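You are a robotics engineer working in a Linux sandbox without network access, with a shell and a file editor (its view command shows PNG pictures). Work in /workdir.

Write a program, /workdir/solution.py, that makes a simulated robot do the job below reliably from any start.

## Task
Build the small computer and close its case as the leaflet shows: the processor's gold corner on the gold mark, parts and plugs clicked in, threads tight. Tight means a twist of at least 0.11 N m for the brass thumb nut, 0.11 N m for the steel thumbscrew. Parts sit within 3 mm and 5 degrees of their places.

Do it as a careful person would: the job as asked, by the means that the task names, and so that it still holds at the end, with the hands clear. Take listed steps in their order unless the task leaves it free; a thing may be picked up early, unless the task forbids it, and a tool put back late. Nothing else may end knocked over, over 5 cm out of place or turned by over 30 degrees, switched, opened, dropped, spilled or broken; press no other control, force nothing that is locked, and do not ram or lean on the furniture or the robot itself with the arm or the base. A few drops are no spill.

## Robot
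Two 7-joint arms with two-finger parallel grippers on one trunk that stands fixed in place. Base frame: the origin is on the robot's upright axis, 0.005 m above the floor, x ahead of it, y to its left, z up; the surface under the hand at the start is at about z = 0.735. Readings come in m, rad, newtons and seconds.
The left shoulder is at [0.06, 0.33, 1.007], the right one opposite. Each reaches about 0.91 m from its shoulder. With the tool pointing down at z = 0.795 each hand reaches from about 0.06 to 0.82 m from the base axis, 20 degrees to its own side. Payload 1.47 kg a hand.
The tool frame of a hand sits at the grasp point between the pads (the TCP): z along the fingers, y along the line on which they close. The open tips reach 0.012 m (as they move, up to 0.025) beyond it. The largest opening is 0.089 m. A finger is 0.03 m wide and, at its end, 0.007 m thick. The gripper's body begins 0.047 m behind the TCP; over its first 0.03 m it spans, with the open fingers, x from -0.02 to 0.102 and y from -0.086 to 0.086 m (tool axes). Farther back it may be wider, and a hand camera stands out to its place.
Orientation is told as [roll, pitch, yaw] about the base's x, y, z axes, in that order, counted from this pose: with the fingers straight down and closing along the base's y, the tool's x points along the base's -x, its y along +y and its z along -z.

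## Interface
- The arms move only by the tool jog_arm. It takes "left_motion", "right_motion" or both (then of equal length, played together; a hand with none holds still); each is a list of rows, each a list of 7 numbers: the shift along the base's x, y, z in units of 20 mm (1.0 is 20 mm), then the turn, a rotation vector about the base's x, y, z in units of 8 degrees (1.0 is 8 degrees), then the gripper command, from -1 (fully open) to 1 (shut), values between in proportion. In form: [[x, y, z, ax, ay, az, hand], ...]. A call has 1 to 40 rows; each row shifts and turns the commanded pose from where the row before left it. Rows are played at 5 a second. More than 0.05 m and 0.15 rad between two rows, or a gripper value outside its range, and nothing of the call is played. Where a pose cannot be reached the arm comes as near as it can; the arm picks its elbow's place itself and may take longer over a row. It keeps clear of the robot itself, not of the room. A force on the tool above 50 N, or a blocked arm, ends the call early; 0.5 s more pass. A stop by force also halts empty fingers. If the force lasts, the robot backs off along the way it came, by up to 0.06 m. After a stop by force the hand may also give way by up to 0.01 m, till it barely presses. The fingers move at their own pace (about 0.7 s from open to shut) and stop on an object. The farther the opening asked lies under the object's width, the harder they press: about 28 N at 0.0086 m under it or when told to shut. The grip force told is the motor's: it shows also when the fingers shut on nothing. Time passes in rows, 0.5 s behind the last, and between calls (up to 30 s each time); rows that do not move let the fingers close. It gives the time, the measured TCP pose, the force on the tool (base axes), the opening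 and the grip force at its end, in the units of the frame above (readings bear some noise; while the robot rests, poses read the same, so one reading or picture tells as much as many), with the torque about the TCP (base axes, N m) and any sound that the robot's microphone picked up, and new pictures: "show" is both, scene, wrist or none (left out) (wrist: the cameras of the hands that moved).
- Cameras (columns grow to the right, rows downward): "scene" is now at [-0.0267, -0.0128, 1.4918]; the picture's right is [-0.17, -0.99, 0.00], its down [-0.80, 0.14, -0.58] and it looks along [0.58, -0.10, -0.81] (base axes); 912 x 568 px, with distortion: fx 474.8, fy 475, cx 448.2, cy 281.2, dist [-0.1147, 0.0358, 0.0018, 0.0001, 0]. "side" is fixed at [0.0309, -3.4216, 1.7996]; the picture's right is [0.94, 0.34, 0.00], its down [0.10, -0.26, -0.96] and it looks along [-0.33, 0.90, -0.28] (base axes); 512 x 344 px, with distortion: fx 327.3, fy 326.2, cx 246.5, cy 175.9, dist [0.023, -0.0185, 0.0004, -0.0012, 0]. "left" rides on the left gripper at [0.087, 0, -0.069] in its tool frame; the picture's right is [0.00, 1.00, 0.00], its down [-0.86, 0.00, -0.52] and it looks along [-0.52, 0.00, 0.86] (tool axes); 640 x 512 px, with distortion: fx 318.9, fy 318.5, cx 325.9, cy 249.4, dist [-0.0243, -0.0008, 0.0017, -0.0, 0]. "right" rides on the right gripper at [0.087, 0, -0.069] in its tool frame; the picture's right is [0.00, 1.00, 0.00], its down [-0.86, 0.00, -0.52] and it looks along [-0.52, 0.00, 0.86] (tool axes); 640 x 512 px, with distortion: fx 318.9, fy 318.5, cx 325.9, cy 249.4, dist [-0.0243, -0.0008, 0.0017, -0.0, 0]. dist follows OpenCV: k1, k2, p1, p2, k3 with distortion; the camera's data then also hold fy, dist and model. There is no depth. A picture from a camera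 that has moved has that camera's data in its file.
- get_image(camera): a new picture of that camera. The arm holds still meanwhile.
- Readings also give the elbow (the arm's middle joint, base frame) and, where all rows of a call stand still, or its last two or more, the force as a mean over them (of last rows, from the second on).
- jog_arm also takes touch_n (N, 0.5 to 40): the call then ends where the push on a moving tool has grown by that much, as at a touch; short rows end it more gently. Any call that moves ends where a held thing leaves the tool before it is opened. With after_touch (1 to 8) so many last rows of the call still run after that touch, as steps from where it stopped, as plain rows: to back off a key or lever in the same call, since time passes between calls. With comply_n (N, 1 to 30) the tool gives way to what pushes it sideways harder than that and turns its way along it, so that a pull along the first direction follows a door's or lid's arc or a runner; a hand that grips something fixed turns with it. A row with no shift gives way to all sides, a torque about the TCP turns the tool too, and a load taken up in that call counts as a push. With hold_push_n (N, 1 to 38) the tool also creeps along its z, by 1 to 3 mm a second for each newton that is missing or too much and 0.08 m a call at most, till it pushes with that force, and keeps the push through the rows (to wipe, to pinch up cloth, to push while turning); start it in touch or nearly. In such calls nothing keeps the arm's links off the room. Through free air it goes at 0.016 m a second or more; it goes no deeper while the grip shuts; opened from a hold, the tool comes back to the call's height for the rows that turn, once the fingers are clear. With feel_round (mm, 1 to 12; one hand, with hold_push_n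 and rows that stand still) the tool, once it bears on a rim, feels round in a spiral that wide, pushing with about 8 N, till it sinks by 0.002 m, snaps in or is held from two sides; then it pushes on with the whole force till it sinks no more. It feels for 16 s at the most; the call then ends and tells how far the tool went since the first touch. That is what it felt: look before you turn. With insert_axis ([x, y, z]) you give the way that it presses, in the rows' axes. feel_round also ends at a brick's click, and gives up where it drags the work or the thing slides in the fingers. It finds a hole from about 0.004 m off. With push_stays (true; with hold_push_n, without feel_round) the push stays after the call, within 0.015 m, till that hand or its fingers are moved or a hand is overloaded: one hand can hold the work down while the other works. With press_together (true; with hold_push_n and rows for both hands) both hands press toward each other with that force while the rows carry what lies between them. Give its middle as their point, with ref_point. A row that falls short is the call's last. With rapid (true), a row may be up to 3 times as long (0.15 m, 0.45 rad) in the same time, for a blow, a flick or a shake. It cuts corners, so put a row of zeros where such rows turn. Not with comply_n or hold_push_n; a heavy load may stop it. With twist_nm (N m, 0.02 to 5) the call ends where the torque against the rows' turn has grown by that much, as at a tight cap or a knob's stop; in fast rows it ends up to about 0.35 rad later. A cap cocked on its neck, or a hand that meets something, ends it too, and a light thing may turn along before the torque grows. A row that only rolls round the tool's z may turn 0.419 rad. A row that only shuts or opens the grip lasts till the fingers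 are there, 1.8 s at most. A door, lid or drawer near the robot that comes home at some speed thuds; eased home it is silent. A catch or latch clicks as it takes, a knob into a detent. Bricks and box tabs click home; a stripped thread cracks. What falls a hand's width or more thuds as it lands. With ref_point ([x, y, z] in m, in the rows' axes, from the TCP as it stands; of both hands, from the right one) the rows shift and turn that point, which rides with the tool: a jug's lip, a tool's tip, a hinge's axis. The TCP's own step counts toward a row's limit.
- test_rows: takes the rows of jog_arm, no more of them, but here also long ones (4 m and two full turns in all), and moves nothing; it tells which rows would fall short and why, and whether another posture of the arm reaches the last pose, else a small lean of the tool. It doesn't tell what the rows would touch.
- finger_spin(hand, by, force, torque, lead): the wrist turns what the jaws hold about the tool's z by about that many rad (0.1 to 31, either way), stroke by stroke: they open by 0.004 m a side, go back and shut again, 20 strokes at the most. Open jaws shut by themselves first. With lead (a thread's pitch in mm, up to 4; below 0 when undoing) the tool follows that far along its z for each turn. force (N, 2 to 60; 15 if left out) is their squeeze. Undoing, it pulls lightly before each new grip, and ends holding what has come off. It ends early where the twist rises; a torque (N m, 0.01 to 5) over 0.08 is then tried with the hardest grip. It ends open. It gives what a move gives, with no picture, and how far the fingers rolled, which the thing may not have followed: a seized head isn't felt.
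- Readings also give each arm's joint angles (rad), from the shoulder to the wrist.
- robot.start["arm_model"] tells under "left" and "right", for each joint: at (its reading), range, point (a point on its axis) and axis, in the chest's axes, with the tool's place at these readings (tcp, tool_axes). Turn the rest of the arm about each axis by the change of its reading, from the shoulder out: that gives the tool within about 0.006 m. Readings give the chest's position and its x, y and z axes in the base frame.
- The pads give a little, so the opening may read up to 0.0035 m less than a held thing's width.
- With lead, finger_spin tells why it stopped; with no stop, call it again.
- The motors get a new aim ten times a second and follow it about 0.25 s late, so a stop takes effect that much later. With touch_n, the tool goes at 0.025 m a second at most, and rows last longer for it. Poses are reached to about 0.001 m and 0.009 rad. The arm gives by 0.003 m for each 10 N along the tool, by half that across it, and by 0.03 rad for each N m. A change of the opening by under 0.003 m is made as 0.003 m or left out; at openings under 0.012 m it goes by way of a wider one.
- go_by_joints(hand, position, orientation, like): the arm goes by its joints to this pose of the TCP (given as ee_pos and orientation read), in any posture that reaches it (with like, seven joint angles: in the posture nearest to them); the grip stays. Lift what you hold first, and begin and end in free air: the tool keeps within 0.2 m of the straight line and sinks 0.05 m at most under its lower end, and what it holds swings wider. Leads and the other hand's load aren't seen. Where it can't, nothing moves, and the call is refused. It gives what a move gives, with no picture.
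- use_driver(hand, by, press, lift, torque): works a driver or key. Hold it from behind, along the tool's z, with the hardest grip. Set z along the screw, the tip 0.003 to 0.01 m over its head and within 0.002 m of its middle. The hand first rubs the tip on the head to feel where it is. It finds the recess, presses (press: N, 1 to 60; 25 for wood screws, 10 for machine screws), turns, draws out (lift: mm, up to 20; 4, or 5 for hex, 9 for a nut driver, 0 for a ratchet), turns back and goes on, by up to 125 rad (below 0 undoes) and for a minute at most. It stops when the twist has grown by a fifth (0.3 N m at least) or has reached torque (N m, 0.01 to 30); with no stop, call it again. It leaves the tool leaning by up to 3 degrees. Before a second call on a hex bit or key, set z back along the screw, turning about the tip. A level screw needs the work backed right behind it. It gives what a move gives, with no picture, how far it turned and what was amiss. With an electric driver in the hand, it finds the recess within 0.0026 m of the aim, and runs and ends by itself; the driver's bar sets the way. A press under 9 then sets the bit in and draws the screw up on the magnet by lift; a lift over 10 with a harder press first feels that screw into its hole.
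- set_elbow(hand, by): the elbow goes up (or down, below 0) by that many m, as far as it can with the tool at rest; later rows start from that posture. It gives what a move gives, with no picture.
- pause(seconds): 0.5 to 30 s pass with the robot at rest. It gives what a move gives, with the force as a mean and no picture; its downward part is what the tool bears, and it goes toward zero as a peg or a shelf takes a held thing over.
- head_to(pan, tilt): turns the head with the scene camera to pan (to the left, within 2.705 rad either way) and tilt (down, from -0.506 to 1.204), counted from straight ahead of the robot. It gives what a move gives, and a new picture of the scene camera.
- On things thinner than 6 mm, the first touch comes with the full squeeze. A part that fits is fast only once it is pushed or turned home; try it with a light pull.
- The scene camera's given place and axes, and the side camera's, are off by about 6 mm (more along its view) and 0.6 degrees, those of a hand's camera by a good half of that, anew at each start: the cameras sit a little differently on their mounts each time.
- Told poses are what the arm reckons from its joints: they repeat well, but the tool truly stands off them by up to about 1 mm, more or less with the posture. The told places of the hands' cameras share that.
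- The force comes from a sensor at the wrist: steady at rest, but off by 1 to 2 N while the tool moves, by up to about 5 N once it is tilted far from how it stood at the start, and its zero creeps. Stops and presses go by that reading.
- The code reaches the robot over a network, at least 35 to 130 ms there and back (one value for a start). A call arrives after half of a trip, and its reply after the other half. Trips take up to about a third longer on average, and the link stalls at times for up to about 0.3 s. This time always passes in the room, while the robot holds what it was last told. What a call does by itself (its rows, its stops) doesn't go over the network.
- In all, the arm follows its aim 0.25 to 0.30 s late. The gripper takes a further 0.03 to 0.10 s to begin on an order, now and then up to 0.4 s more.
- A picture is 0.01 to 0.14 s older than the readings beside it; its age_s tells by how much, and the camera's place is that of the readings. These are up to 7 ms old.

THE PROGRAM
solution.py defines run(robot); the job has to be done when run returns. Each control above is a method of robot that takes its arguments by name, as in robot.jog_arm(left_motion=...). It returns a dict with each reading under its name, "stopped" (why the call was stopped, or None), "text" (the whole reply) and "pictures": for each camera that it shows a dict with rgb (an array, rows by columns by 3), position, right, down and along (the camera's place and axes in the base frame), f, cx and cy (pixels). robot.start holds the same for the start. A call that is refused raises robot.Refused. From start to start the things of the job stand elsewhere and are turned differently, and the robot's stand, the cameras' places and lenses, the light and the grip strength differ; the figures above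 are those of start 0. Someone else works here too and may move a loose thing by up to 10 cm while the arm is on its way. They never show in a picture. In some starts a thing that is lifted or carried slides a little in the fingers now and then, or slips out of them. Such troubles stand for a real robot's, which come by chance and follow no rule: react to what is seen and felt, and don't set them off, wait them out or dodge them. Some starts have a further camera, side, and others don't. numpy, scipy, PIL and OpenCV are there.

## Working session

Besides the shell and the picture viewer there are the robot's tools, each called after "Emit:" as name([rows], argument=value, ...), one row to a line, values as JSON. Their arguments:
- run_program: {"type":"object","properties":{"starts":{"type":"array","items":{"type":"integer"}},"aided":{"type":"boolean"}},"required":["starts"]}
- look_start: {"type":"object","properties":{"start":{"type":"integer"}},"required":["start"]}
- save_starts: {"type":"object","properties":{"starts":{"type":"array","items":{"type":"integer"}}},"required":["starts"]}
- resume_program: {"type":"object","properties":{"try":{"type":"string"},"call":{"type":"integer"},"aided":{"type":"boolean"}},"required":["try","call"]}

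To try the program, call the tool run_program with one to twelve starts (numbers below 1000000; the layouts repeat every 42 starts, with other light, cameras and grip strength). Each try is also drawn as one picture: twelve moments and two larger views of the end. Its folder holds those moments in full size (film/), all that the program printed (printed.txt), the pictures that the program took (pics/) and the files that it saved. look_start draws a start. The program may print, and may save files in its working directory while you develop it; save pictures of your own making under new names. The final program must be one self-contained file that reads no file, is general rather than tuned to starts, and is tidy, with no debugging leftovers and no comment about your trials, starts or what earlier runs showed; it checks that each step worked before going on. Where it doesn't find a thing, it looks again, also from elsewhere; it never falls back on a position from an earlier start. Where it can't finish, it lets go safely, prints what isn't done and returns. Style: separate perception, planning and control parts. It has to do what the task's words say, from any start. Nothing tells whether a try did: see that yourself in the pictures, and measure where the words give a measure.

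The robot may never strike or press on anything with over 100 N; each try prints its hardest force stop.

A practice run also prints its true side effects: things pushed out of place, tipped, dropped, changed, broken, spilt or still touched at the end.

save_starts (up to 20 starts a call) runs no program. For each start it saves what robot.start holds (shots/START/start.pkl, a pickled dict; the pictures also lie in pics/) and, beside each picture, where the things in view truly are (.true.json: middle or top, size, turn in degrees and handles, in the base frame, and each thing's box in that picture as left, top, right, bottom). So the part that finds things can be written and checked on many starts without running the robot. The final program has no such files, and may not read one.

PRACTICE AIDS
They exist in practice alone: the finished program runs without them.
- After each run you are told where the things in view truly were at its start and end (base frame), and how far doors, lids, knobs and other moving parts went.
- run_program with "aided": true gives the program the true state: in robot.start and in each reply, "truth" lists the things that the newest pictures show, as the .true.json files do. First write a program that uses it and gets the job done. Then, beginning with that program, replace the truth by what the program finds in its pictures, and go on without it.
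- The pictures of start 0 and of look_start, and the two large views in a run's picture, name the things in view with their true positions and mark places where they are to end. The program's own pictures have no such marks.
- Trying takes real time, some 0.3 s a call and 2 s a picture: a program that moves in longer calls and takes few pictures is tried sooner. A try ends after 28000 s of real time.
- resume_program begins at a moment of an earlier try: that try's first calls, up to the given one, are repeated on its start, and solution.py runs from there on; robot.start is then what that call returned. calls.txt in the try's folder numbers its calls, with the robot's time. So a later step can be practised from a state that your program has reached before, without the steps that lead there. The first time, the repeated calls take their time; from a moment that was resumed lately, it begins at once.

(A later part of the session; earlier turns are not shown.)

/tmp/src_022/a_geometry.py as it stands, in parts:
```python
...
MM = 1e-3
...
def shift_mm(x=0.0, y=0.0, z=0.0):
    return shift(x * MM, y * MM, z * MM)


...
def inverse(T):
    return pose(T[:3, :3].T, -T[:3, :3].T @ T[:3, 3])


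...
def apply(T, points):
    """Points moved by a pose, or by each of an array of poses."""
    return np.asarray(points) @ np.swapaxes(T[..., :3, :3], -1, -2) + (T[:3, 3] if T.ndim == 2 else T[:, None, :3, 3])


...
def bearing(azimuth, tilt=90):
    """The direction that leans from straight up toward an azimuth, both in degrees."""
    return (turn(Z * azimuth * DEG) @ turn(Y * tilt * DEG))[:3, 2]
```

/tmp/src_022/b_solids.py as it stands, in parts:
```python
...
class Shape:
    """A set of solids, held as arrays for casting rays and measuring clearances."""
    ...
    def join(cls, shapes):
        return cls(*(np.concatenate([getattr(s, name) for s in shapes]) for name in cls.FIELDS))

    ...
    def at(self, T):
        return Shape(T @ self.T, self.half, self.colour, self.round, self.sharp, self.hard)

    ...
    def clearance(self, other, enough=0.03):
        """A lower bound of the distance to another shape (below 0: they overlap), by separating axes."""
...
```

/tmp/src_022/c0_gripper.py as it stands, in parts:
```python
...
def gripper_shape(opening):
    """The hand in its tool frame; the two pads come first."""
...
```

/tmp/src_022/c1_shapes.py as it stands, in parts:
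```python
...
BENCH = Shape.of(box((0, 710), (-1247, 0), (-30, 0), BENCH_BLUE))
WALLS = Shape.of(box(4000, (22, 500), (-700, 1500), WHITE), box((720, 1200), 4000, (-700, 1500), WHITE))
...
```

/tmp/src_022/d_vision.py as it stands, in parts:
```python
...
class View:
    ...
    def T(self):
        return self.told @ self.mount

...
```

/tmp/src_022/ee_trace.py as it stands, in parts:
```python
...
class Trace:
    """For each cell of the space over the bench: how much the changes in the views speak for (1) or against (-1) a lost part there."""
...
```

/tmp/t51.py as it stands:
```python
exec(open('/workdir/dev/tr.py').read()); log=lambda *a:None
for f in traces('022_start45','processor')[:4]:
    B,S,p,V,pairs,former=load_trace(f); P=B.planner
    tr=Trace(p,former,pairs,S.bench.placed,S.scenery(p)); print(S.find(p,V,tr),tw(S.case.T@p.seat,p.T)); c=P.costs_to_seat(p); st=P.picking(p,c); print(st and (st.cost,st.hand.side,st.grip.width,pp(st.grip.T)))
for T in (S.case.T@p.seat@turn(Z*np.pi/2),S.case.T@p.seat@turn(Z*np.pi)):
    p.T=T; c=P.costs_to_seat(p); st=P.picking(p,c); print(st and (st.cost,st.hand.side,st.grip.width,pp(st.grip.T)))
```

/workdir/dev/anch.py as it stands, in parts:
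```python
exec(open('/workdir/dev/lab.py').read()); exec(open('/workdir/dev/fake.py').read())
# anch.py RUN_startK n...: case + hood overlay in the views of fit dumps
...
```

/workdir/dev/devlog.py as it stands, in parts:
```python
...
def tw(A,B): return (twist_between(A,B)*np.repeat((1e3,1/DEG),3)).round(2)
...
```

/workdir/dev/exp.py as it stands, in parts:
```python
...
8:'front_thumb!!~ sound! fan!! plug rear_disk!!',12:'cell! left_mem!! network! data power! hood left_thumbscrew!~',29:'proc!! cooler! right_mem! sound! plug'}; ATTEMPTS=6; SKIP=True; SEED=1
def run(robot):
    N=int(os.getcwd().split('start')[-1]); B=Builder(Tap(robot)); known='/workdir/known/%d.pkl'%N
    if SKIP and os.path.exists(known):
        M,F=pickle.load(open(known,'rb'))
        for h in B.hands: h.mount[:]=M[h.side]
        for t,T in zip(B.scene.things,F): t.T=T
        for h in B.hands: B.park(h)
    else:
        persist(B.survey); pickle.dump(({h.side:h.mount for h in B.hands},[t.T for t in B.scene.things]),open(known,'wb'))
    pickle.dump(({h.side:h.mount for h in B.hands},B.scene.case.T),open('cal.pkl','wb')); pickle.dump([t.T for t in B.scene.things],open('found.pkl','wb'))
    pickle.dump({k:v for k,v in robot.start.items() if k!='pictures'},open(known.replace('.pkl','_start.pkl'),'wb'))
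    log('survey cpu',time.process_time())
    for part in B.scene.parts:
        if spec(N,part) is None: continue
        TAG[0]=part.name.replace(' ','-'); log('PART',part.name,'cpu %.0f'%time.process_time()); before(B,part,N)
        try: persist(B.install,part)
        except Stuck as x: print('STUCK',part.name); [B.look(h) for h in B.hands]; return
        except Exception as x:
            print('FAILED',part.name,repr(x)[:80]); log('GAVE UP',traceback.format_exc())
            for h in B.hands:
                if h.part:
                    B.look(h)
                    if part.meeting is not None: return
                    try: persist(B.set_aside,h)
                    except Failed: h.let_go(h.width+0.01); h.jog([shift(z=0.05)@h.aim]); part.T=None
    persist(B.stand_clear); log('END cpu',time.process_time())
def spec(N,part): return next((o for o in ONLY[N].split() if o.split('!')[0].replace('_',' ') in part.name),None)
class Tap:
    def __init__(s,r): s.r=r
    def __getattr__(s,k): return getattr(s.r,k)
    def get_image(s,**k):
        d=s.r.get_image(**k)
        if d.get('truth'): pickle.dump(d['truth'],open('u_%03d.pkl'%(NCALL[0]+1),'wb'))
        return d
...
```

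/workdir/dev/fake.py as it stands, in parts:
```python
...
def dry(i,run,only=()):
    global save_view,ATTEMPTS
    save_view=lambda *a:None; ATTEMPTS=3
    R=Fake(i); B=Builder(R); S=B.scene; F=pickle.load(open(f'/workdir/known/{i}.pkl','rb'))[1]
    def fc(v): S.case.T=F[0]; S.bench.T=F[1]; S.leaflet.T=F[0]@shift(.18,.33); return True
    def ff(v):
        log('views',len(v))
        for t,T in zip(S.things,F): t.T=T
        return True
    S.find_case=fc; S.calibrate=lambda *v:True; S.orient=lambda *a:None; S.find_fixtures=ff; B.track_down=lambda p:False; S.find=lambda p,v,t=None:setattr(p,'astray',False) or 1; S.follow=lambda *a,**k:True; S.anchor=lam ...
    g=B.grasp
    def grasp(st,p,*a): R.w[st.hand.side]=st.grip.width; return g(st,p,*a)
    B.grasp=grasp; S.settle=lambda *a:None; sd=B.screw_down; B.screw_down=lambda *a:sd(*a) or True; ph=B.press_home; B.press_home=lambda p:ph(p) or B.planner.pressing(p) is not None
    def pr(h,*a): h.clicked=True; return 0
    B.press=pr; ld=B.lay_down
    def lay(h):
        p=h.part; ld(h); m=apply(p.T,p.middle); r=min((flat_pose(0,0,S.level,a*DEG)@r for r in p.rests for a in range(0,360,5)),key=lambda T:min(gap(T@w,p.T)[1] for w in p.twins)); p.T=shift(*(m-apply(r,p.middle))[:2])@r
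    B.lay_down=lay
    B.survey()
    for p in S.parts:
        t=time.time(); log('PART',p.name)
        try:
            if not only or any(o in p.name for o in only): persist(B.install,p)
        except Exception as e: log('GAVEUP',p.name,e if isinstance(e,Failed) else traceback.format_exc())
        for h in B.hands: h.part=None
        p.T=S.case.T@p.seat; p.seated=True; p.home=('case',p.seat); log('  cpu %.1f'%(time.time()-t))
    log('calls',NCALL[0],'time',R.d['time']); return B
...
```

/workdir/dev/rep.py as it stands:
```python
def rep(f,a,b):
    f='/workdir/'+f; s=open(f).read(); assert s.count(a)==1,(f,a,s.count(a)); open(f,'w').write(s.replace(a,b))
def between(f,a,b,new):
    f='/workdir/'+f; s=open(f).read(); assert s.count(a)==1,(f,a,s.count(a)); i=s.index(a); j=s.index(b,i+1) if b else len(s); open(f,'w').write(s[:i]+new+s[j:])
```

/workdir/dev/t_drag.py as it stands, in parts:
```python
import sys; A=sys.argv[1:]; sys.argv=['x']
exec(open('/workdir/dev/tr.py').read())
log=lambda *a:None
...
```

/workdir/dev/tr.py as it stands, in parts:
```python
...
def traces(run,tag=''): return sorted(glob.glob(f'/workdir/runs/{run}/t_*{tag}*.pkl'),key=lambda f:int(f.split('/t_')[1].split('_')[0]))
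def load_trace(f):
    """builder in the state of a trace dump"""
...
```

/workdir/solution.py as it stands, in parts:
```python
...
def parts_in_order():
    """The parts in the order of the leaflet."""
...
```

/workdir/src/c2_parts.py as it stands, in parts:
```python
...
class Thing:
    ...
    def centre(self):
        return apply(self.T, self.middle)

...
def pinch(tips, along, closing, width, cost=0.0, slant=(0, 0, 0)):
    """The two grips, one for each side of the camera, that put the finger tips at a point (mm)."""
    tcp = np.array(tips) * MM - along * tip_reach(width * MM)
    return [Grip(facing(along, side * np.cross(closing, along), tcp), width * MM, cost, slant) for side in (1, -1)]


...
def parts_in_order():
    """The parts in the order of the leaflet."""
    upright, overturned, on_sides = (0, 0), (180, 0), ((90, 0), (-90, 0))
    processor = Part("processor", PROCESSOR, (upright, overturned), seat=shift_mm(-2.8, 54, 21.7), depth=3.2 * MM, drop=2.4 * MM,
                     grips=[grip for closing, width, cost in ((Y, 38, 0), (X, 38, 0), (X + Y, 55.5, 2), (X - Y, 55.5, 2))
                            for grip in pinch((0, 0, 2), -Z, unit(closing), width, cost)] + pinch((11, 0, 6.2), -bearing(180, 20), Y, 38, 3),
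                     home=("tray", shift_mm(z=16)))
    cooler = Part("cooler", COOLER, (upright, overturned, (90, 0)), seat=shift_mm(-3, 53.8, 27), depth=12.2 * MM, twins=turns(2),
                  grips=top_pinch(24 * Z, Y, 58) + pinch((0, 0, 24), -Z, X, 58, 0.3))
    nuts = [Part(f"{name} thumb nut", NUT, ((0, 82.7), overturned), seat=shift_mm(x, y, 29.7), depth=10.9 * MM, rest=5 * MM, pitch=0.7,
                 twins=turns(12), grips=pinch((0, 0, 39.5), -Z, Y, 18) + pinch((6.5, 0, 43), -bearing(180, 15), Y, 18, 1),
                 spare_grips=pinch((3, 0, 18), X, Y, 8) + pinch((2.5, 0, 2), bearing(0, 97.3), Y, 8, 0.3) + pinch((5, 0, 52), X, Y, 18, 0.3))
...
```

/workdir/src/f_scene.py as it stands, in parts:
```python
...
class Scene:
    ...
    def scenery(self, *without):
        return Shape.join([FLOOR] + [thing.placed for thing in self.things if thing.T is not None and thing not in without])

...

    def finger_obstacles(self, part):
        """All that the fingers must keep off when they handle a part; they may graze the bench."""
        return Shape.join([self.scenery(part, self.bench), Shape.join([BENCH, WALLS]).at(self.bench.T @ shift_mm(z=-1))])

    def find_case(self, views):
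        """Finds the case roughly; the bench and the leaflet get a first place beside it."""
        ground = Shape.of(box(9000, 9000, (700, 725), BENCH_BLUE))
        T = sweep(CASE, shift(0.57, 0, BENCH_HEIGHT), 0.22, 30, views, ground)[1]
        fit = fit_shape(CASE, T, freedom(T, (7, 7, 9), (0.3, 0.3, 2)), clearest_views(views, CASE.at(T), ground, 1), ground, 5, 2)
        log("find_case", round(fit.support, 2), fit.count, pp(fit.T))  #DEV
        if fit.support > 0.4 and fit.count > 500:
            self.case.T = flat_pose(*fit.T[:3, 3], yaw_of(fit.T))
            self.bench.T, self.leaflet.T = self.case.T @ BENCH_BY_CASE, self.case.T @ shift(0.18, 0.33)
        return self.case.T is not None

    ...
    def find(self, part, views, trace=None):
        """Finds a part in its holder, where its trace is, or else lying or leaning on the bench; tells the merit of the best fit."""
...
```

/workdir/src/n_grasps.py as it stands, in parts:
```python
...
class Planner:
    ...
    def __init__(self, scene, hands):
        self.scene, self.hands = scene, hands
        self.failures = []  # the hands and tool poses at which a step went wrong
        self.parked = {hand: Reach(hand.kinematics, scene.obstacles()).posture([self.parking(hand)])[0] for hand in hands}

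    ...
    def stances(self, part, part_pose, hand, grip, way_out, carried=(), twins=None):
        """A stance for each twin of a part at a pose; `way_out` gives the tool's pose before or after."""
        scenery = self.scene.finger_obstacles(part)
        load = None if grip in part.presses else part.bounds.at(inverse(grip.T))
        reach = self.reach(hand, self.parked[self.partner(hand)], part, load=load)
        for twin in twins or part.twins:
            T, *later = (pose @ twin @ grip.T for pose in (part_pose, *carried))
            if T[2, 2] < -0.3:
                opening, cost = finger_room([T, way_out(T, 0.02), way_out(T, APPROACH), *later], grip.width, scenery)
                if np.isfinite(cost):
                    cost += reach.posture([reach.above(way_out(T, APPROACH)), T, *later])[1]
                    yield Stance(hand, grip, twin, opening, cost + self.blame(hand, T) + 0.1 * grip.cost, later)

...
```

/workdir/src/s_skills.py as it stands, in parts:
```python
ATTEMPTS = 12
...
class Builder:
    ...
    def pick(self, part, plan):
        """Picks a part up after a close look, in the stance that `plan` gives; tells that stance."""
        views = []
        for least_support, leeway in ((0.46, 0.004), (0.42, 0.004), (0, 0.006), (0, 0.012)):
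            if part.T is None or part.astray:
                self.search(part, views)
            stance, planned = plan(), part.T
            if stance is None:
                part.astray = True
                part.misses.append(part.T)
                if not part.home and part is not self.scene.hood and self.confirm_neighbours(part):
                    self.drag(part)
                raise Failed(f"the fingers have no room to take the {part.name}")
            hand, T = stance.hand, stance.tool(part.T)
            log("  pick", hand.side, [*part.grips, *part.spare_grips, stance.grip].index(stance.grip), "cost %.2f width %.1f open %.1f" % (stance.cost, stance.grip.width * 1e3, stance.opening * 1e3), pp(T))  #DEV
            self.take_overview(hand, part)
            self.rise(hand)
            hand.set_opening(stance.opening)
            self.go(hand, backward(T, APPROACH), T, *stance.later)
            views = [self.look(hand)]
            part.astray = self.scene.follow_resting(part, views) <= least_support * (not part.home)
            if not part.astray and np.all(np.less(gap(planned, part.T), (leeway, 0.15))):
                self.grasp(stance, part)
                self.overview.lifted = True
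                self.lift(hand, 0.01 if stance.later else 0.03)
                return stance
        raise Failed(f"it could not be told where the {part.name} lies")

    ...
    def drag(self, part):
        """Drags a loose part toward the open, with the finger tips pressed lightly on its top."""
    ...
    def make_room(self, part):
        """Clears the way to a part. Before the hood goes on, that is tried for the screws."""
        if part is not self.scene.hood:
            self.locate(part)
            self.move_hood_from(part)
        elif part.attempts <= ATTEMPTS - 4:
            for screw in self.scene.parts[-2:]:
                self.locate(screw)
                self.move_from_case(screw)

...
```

```bash
cd /workdir && grep "FAILED\|GAVEUP" /tmp/d14.txt; grep -B12 -A3 FAILED /tmp/dry_14.out | cut -c1-200 | head -40; python - <<'E'
exec(open('/workdir/dev/rep.py').read())
f='src/c2_parts.py'
between(f,'                     grips=[grip for closing, width, cost in','                     home=("tray", shift_mm(z=16)))','''                     grips=pinch((0, 0, 2), -Z, Y, 38) + pinch((0, 0, 2), -Z, X, 38) + pinch((11, 0, 6.2), -bearing(180, 20), Y, 38, 3)
                     + [grip for z in (2, 3.2) for azimuth in (45, 135) for grip in pinch((0, 0, z), -Z, bearing(azimuth), 55.5, z)],
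''')
E
OMP_NUM_THREADS=1 python /tmp/t51.py 2>&1 | cut -c1-220 | tail -4
```

```text
 left thumbscrew nudge right FAILED Failed: the fingers have no room to take the left thumbscrew nudge right FAILED Failed: the fingers have no room to take the left thumbscrew nudge right FAILED Failed: the fingers have no room to take the left thumbscrewGAVEUP left thumbscrew the fingers have no room to take the left thumbscrew
  RESULT hood [0. 0. 0. 0. 0. 0.]
      #514 t=958.8 L go_  p [ 400.  340. 1130.] err [0. 0. 0.] F [0. 0. 0.] w 7.0   q [-0.13 -0.44  0.07  2.    0.03  1.59 -0.06]
  cpu 1.1
PART left thumbscrew
  nudge right [446.9 -29.6 783.5 180.   21.8 172.6] [ -2.58 -19.83   0.  ]
      #515 t=959.5 R jog  p [586.6 -67.6 960. ] err [ 0. -0.  0.] F [0. 0. 0.] w 29.4  
      #516 t=960.2 R jog  p [586.6 -67.6 960. ] err [ 0. -0.  0.] F [0. 0. 0.] w 17.4  
      #517 t=962.7 R go_  p [439.5 -28.7 902.1] err [0. 0. 0.] F [0. 0. 0.] w 17.4   q [-0.8  -0.29  1.54  2.35 -0.01  0.56 -1.62]
      #518 t=965.2 R go_  p [439.5 -28.7 902.1] err [0. 0. 0.] F [0. 0. 0.] w 17.4   q [-0.75  0.37  1.59  2.28 -0.95  0.86 -1.58]
      #519 t=966.5 R jog  p [439.5 -28.7 802.1] err [-0.  0. -0.] F [0. 0. 0.] w 17.4  
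      #520 t=969.8 R jog {'touch_n': 2.5} p [449.1 -29.9 778. ] err [ 0. -0.  0.] F [0. 0. 0.] w 17.4  
      #521 t=970.9 R jog {'touch_n': 7} p [428.8 -27.3 829. ] err [ 0. -0.  0.] F [0. 0. 0.] w 17.4  
FAILED Failed: the fingers have no room to take the left thumbscrew
      #522 t=973.4 R go_  p [369.2 -74.3 941.4] err [0. 0. 0.] F [0. 0. 0.] w 17.4   q [ 0.12 -0.22  0.81  2.35 -0.45  1.05 -1.54]
      #523 t=975.9 R go_  p [365.3 -99.8 994.1] err [0. 0. 0.] F [0. 0. 0.] w 17.4   q [ 0.65 -0.54  0.11  2.57 -0.29  0.83  0.92]
      #524 t=978.4 R go_  p [365.3  38.9 994.1] err [0. 0. 0.] F [0. 0. 0.] w 17.4   q [ 0.99 -0.14  0.01  2.2  -0.43  0.9   1.25]
      #525 t=980.9 R go_  p [469.4 -30.4 994.1] err [0. 0. 0.] F [0. 0. 0.] w 17.4   q [ 0.87 -0.1  -0.14  2.18 -0.39  0.79  0.96]
  nudge right [446.9 -29.6 783.5 180.   21.8 172.6] [ -2.58 -19.83   0.  ]
      #526 t=983.4 R go_  p [369.2 -74.3 941.4] err [0. 0. 0.] F [0. 0. 0.] w 17.4   q [ 0.12 -0.22  0.81  2.35 -0.45  1.05 -1.54]
      #527 t=985.9 R go_  p [439.5 -28.7 902.1] err [0. 0. 0.] F [0. 0. 0.] w 17.4   q [-0.75  0.37  1.59  2.28 -0.95  0.86 -1.58]
      #528 t=987.2 R jog  p [439.5 -28.7 802.1] err [-0.  0. -0.] F [0. 0. 0.] w 17.4  
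      #529 t=990.5 R jog {'touch_n': 2.5} p [449.1 -29.9 778. ] err [ 0. -0.  0.] F [0. 0. 0.] w 17.4  
      #530 t=991.6 R jog {'touch_n': 7} p [428.8 -27.3 829. ] err [ 0. -0.  0.] F [0. 0. 0.] w 17.4  
FAILED Failed: the fingers have no room to take the left thumbscrew
      #531 t=994.1 R go_  p [369.2 -74.3 941.4] err [0. 0. 0.] F [0. 0. 0.] w 17.4   q [ 0.12 -0.22  0.81  2.35 -0.45  1.05 -1.54]
      #532 t=996.6 R go_  p [365.3 -99.8 994.1] err [0. 0. 0.] F [0. 0. 0.] w 17.4   q [ 0.65 -0.54  0.11  2.57 -0.29  0.83  0.92]
      #533 t=999.1 R go_  p [365.3  38.9 994.1] err [0. 0. 0.] F [0. 0. 0.] w 17.4   q [ 0.99 -0.14  0.01  2.2  -0.43  0.9   1.25]
      #534 t=1001.6 R go_  p [469.4 -30.4 994.1] err [0. 0. 0.] F [0. 0. 0.] w 17.4   q [ 0.87 -0.1  -0.14  2.18 -0.39  0.79  0.96]
  nudge right [446.9 -29.6 783.5 180.   21.8 172.6] [ -2.58 -19.83   0.  ]
      #535 t=1004.1 R go_  p [369.2 -74.3 941.4] err [0. 0. 0.] F [0. 0. 0.] w 17.4   q [ 0.12 -0.22  0.81  2.35 -0.45  1.05 -1.54]
      #536 t=1006.6 R go_  p [439.5 -28.7 902.1] err [0. 0. 0.] F [0. 0. 0.] w 17.4   q [-0.75  0.37  1.59  2.28 -0.95  0.86 -1.58]
      #537 t=1007.9 R jog  p [439.5 -28.7 802.1] err [-0.  0. -0.] F [0. 0. 0.] w 17.4  
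      #538 t=1011.2 R jog {'touch_n': 2.5} p [449.1 -29.9 778. ] err [ 0. -0.  0.] F [0. 0. 0.] w 17.4  
      #539 t=1012.3 R jog {'touch_n': 7} p [428.8 -27.3 829. ] err [ 0. -0.  0.] F [0. 0. 0.] w 17.4  
FAILED Failed: the fingers have no room to take the left thumbscrew
GAVEUP left thumbscrew the fingers have no room to take the left thumbscrew
  cpu 34.6
PART right thumbscrew
0.7799458270651913 [-1.78  3.14 -0.85 -0.87 -0.44 44.64]
None
(3.814106522585025, 'right', 0.038, array([   2.7,    0. ,   28.9, -180. ,   20. , -180. ]))
(4.064019671931623, 'right', 0.038, array([  2.7,   0. ,  28.9, 180. , -20. ,   0. ]))
```

```bash
cd /workdir && python - <<'E'
exec(open('/workdir/dev/rep.py').read())
rep('src/s_skills.py','elif part.attempts <= ATTEMPTS - 4:','elif part.attempts < 0.7 * ATTEMPTS:')
E
cat > /tmp/t52.py <<'E'
exec(open('/workdir/dev/tr.py').read()); log=lambda *a:None
f=traces('022_start45','processor')[3]
B,S,p,V,pairs,former=load_trace(f); P=B.planner
tr=Trace(p,former,pairs,S.bench.placed,S.scenery(p)); print(S.find(p,V,tr),tw(S.case.T@p.seat,p.T))
sc=S.finger_obstacles(p)
for g in p.grips[6::2]:
  for sl in (0,3):
    G=gripper_shape(g.width+sl*MM).at(p.T@g.T); print(sl,[(apply(inverse(S.case.T),sc.centre[i]).round(3).tolist(),round(G.clearance(sc[[i]])*1e3,1)) for i in range(len(sc)) if G.clearance(sc[[i]])<0.2*MM])
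E
OMP_NUM_THREADS=1 python /tmp/t52.py 2>&1 | cut -c1-220
```

```text
0.7799458270651913 [-1.78  3.14 -0.85 -0.87 -0.44 44.64]
0 [([-0.019, 0.094, 0.02], -0.9), ([-0.01, 0.094, 0.02], -0.8), ([-0.001, 0.094, 0.02], -0.7), ([0.008, 0.094, 0.02], -0.7)]
3 [([-0.019, 0.094, 0.02], -0.6), ([-0.01, 0.094, 0.02], -0.5), ([-0.001, 0.094, 0.02], -0.4), ([0.008, 0.094, 0.02], -0.3)]
0 [([-0.047, 0.054, 0.034], -0.6)]
3 [([-0.047, 0.054, 0.034], -2.1)]
0 [([-0.019, 0.094, 0.02], 0.1), ([-0.01, 0.094, 0.02], 0.2)]
3 []
0 [([-0.047, 0.054, 0.034], -0.6)]
3 [([-0.047, 0.054, 0.034], -2.1)]
```

```bash
cd /workdir && python - <<'E'
exec(open('/workdir/dev/rep.py').read())
rep('src/c2_parts.py','for z in (2, 3.2) for azimuth','for z in (2, 3.5) for azimuth')
f='src/f_scene.py'
between(f,'    def finger_obstacles(self, part):','    def find_case','''    def finger_obstacles(self, part, graze):
        """All that the fingers must keep off when they handle a part, less the depth by which they may graze it."""
        shape = Shape.join([self.scenery(part, self.bench), Shape.join([BENCH, WALLS]).at(self.bench.T @ shift_mm(z=-1))])
        shape.half -= graze
        return shape

''')
f='src/n_grasps.py'
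s=open(f).read(); assert s.count('finger_obstacles(part)')==2; open(f,'w').write(s.replace('finger_obstacles(part)','finger_obstacles(part, self.graze)'))
rep(f,'''        self.parked = {''','''        self.graze = 0.0    # by how much the fingers may overlap the scenery, once they have found no room
        self.parked = {''')
f='src/s_skills.py'
rep(f,'''                    self.drag(part)
''','''                    self.drag(part)
                self.planner.graze = min(self.planner.graze + 0.5 * MM, 2 * MM)
''')
rep(f,'''                self.overview.lifted = True
''','''                self.overview.lifted, self.planner.graze = True, 0.0
''')
s=open('dev/fake.py').read().replace('ATTEMPTS=3','ATTEMPTS=4'); open('dev/fake.py','w').write(s)
E
sed -i 's/finger_obstacles(p)/finger_obstacles(p,0)/' dev/*.py; (dev/dry.sh 14 hood screw > /tmp/d14.txt;  tail -4 /tmp/d14.txt) & (dev/dry.sh 51 > /tmp/d51.txt; tail -1 /tmp/dry_51.out; grep -c "FAILED" /tmp/d51.txt; tail -3 /tmp/d51.txt); wait
```

```text
==start 14views 18
 hood pick left 20 cost 7.09 width 10.0 open 18.8 set aside pick right 0 cost 1.15 width 17.4 open 35.3 seat cost 0.17 open 35.3 
 left thumbscrew pick left 17 cost 5.19 width 3.5 open 21.4 hand over 7 cost 5.08 + 0.82 seat cost 1.20 open 35.9 stroke 1 True turned 1.60 F M stroke 2 True turned 1.60 F M 
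 right thumbscrew pick left 10 cost 4.21 width 18.0 open 35.9 hand over 3 cost 3.98 + 0.84 seat cost 0.83 open 35.9 stroke 1 True turned 1.60 F M stroke 2 True turned 1.60 F M calls 175 time 371.299999999995
calls 719 time 1393.7000000000533
0
 hood pick right 20 cost 7.90 width 10.0 open 27.9 set aside pick right 1 cost 1.50 width 17.4 open 35.3 seat cost 0.17 open 35.3 
 left thumbscrew pick left 16 cost 3.60 width 3.5 open 21.4 hand over 1 cost 3.59 + 0.95 seat cost 0.84 open 35.9 stroke 1 True turned 1.60 F M stroke 2 True turned 1.60 F M 
 right thumbscrew pick right 12 cost 6.83 width 18.0 open 35.9 hand over 16 cost 6.35 + 1.11 hand over 0 cost 3.54 + 0.92 seat cost 0.79 open 35.9 stroke 1 True turned 1.60 F M stroke 2 True turned 1.60 F M calls 719 time 1393.7000000000533
```

```bash
cd /workdir && for r in 018 019 020 021 022; do echo == $r $(cat runs/${r}_*/log.txt | grep -c "^DROP") $(cat runs/${r}_*/log.txt | grep -c "^FAILED.*slipped\|^<run_path>.Failed: it slipped"); python dev/ev.py $r | grep "\*\*\*\|NOT_FOUND" | cut -c1-110; done; ls runs/021_start0 | grep -v pkl
```

```text
== 018 0 3
23 cooler @153 c NOT_FOUND@184 c seat
26 front thumb nut @402 c NOT_FOUND@490 c NOT_FOUND@654 c MET@688 c MET@832 c ho STOPPED@873 ho seat
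30 right thumbscrew @1718 ho seat NOT_FAST@2076 c MISS@2221 c CAUGHT@2249 c NOT_FOUND@2291 c NOT_FOUND@2335 c 
== 019 0 0
== 020 38 43
20 sound card @381 D c NOT_FOUND@446 c NOT_FOUND@485 c NOT_FOUND@522 IT_FOUND_NO_WAY_THERE;_NOTHING_MOVED@534 
20 power plug @892 ho STOPPED@907 ho MISS@921 SLIP@926 c NO_ROOM@948 c NO_ROOM@1017 c NO_ROOM@1036 ***
21 clock cell @4 seat D c MISS@148 c MISS@188 c NO_ROOM@242 c NO_ROOM@277 c NO_ROOM@351 ***
22 right memory module @4 seat D c NOT_FOUND@71 c NO_ROOM@151 c NOT_FOUND@191 c NOT_FOUND@229 c NOT_FOUND@337 
22 front disk @650 seat D c NOT_FOUND@709 c NOT_FOUND@754 c seat
23 left memory module @4 seat D c NO_ROOM@173 c NO_ROOM@238 c NO_ROOM@252 c NOT_FOUND@296 c NO_ROOM@369 ***
23 power plug @514 ho seat STOPPED@542 seat NOT_GO_IN@580 seat NOT_GO_IN@622 c NO_ROOM@643 c NO_ROOM@655 c NO_
24 clock cell @144 D c aside IT_FOUND_NO_WAY_THERE;_NOTHING_MOVED@225 IT_FOUND_NO_WAY_THERE;_NOTHING_MOVED@269
26 processor @4 seat D c NO_ROOM@65 c ho MISS@106 c IT_FOUND_NO_WAY_THERE;_NOTHING_MOVED@143 c NOT_FOUND@200 c
26 heat sink @486 seat D c aside c aside c ho MISS@770 c NOT_FOUND@845 IT_FOUND_NO_WAY_THERE;_NOTHING_MOVED@85
27 clock cell @342 D c MISS@388 c MISS@418 c NO_ROOM@454 c MISS@498 c NO_ROOM@529 ***
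27 power plug @546 D c ho seat STOPPED@601 seat THE_POWER_PLUG_STUCK_ASLANT_IN_ITS_SEAT@685 seat NOT_FAST@790 
29 heat sink @341 D c aside c aside c aside c aside c aside NO_GRIP@516 c aside c aside c aside c aside c asid
30 power plug @104 ho seat NOT_GO_IN@197 seat NOT_GO_IN@265 seat THE_POWER_PLUG_STUCK_ASLANT_IN_ITS_SEAT@334 s
31 network card @4 seat D c aside c NOT_FOUND@169 c ho seat
31 power plug @337 ho STOPPED@351 ho seat STOPPED@369 seat NOT_GO_IN@447 seat THE_POWER_PLUG_STUCK_ASLANT_IN_I
31 left thumbscrew @1018 D c NO_ROOM@1198 c NOT_FOUND@1265 c MISS@1358 c NOT_FOUND@1594 c NOT_FOUND@1724 ***
== 021 73 86
2 left memory module @455 seat D t NO_ROOM@496 t NO_ROOM@511 t NO_ROOM@526 t NO_ROOM@541 t NO_ROOM@561 ***
2 rear disk @779 seat D t c NOT_FOUND@873 t c NOT_FOUND@937 t c NOT_FOUND@1006 t c NOT_FOUND@1052 t c NOT_FOUN
3 heat sink @298 seat D t D t aside t ho seat SLIP@432 t aside t aside t aside t aside t aside NO_GRIP@607 t a
8 sound card @173 D t aside t aside t aside t aside t aside NO_GRIP@360 t aside t aside t aside t aside t asid
8 rear disk @1244 D t seat D t NO_ROOM@1319 t NO_ROOM@1336 t NO_ROOM@1353 t NO_ROOM@1370 ***
9 front thumb nut @136 ho D t c NOT_FOUND@217 t c MISS@297 t c NOT_FOUND@346 t c t c NOT_FOUND@474 t c t c NOT
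12 power plug @799 D t NO_ROOM@835 t NO_ROOM@849 t MET@871 t MET@895 t MET@919 ***
13 left memory module @5 D t seat D t NO_ROOM@79 t NO_ROOM@94 t NO_ROOM@109 t NO_ROOM@127 ***
13 sound card @144 D t aside t aside t aside t aside t aside NO_GRIP@331 t aside t aside t aside t aside t asi
13 network card @724 seat D t c NOT_FOUND@796 t c NOT_FOUND@849 t c NOT_FOUND@898 t c NOT_FOUND@936 t c NOT_FO
13 middle disk @1167 seat D t ho D t NO_ROOM@1266 t NO_ROOM@1281 t NO_ROOM@1296 t NO_ROOM@1311 ***
17 clock cell @4 D t seat D t MISS@124 t NO_ROOM@142 t NO_ROOM@163 t NO_ROOM@187 ***
17 data plug @346 D t MISS@458 t NO_ROOM@495 c NOT_FOUND@526 c NOT_FOUND@551 c NOT_FOUND@576 ***
17 left thumbscrew @683 ho D t c NO_ROOM@746 t c NO_ROOM@822 t c NO_ROOM@849 t c t c NO_ROOM@995 t c NO_ROOM@1
19 rear thumb nut @4 SLIP@19 t c NOT_FOUND@67 t c NOT_FOUND@114 t c NOT_FOUND@163 t c NOT_FOUND@212 t c NOT_FO
19 power plug @485 D t NO_ROOM@525 t NO_ROOM@541 t MET@568 t NO_ROOM@586 t MET@611 ***
29 right memory module @337 seat D t ho seat NOT_CLICK@580 CAUGHT@585 t seat NOT_CLICK@669 seat NOT_FAST@753 t
29 sound card @854 D t aside t aside t SLIP@970 t aside t aside t aside t aside t aside SLIP@1153 t aside t as
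== 022 0 15
45 processor @97 seat SLIP@119 t MISS@156 t MISS@198 t MISS@242 t nudge NO_ROOM@274 t nudge NO_ROOM@306 t nudg
calls.txt
film
film.png
log.txt
pics
printed.txt
solution.py
```

```bash
cd /workdir && cat dev/full.py build.sh; python - <<'E'
s=open('/workdir/dev/exp.py').read()
i=s.index('def run(robot)')
s='ATTEMPTS=8; SKIP=False; SEED=2; DROPS=4\n'+s[i:]
a=s.index('def spec(N,part)'); b=s.index('class Tap')
s=s[:a]+'''def spec(N,part):
    names=[p.name for p in parts_in_order()]; r=np.random.default_rng(SEED); order=np.concatenate([r.permutation(19) for _ in range(5)]); k=N%12*DROPS
    return '!'*sum(names[j]==part.name for j in order[k:k+DROPS])
'''+s[b:]
open('/workdir/dev/mix.py','w').write(s)
E
./build.sh dev/mix.py && cd /tmp/t && OMP_NUM_THREADS=1 python - <<'E'
exec(open('/workdir/solution.py').read())
P=parts_in_order()
for N in range(54,66): print(N,[p.name+spec(N,p) for p in P if spec(N,p)])
E
```

```text
def _wrap():
    N=int(os.getcwd().split('start')[-1]); sv,ins=Builder.survey,Builder.install
    def survey(B):
        sv(B); M={h.side:h.mount for h in B.hands}; F=[t.T for t in B.scene.things]
        pickle.dump((M,B.scene.case.T),open('cal.pkl','wb')); pickle.dump(F,open('found.pkl','wb'))
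        pickle.dump((M,F),open('known.pkl','wb')); pickle.dump({k:v for k,v in B.hands[0].robot.start.items() if k!='pictures'},open('known_start.pkl','wb'))
    def install(B,part):
        TAG[0]=part.name.replace(' ','-'); log('PART',part.name,'cpu %.0f'%time.process_time()); return ins(B,part)
    Builder.survey,Builder.install=survey,install
_wrap()
#!/bin/bash
# usage: build.sh [dev-main.py] ; FINAL=1 strips #DEV lines
cd /workdir
python3 - "$@" <<'P'
import sys,glob,os
parts=[open(f).read().rstrip('\n') for f in sorted(glob.glob('src/*.py'))]
if os.environ.get('FINAL'):
    text='\n'.join(l for l in '\n\n\n'.join(parts).split('\n') if not l.endswith('#DEV'))+'\n'
else:
    text='\n\n\n'.join(parts+[open(f).read() for f in ['dev/devlog.py']+sys.argv[1:]])
open('solution.py','w').write(text); compile(text,'solution.py','exec')
P
54 ['left memory module!', 'data plug!', 'middle disk!', 'right thumbscrew!']
55 ['processor!', 'clock cell!', 'case fan!', 'power plug!']
56 ['sound card!', 'rear disk!', 'front disk!', 'hood!']
57 ['cooler!', 'rear thumb nut!', 'front thumb nut!', 'left memory module!']
58 ['cooler!', 'network card!', 'left thumbscrew!', 'right thumbscrew!']
59 ['clock cell!', 'case fan!', 'middle disk!', 'hood!']
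60 ['left memory module!', 'right memory module!', 'case fan!', 'left thumbscrew!']
61 ['processor!', 'rear thumb nut!', 'data plug!', 'hood!']
62 ['network card!', 'power plug!', 'front disk!', 'right thumbscrew!']
63 ['front thumb nut!', 'heat sink!', 'rear disk!', 'middle disk!']
64 ['cooler!', 'clock cell!', 'sound card!', 'network card!']
65 ['front thumb nut!', 'heat sink!', 'right memory module!', 'left thumbscrew!']
```

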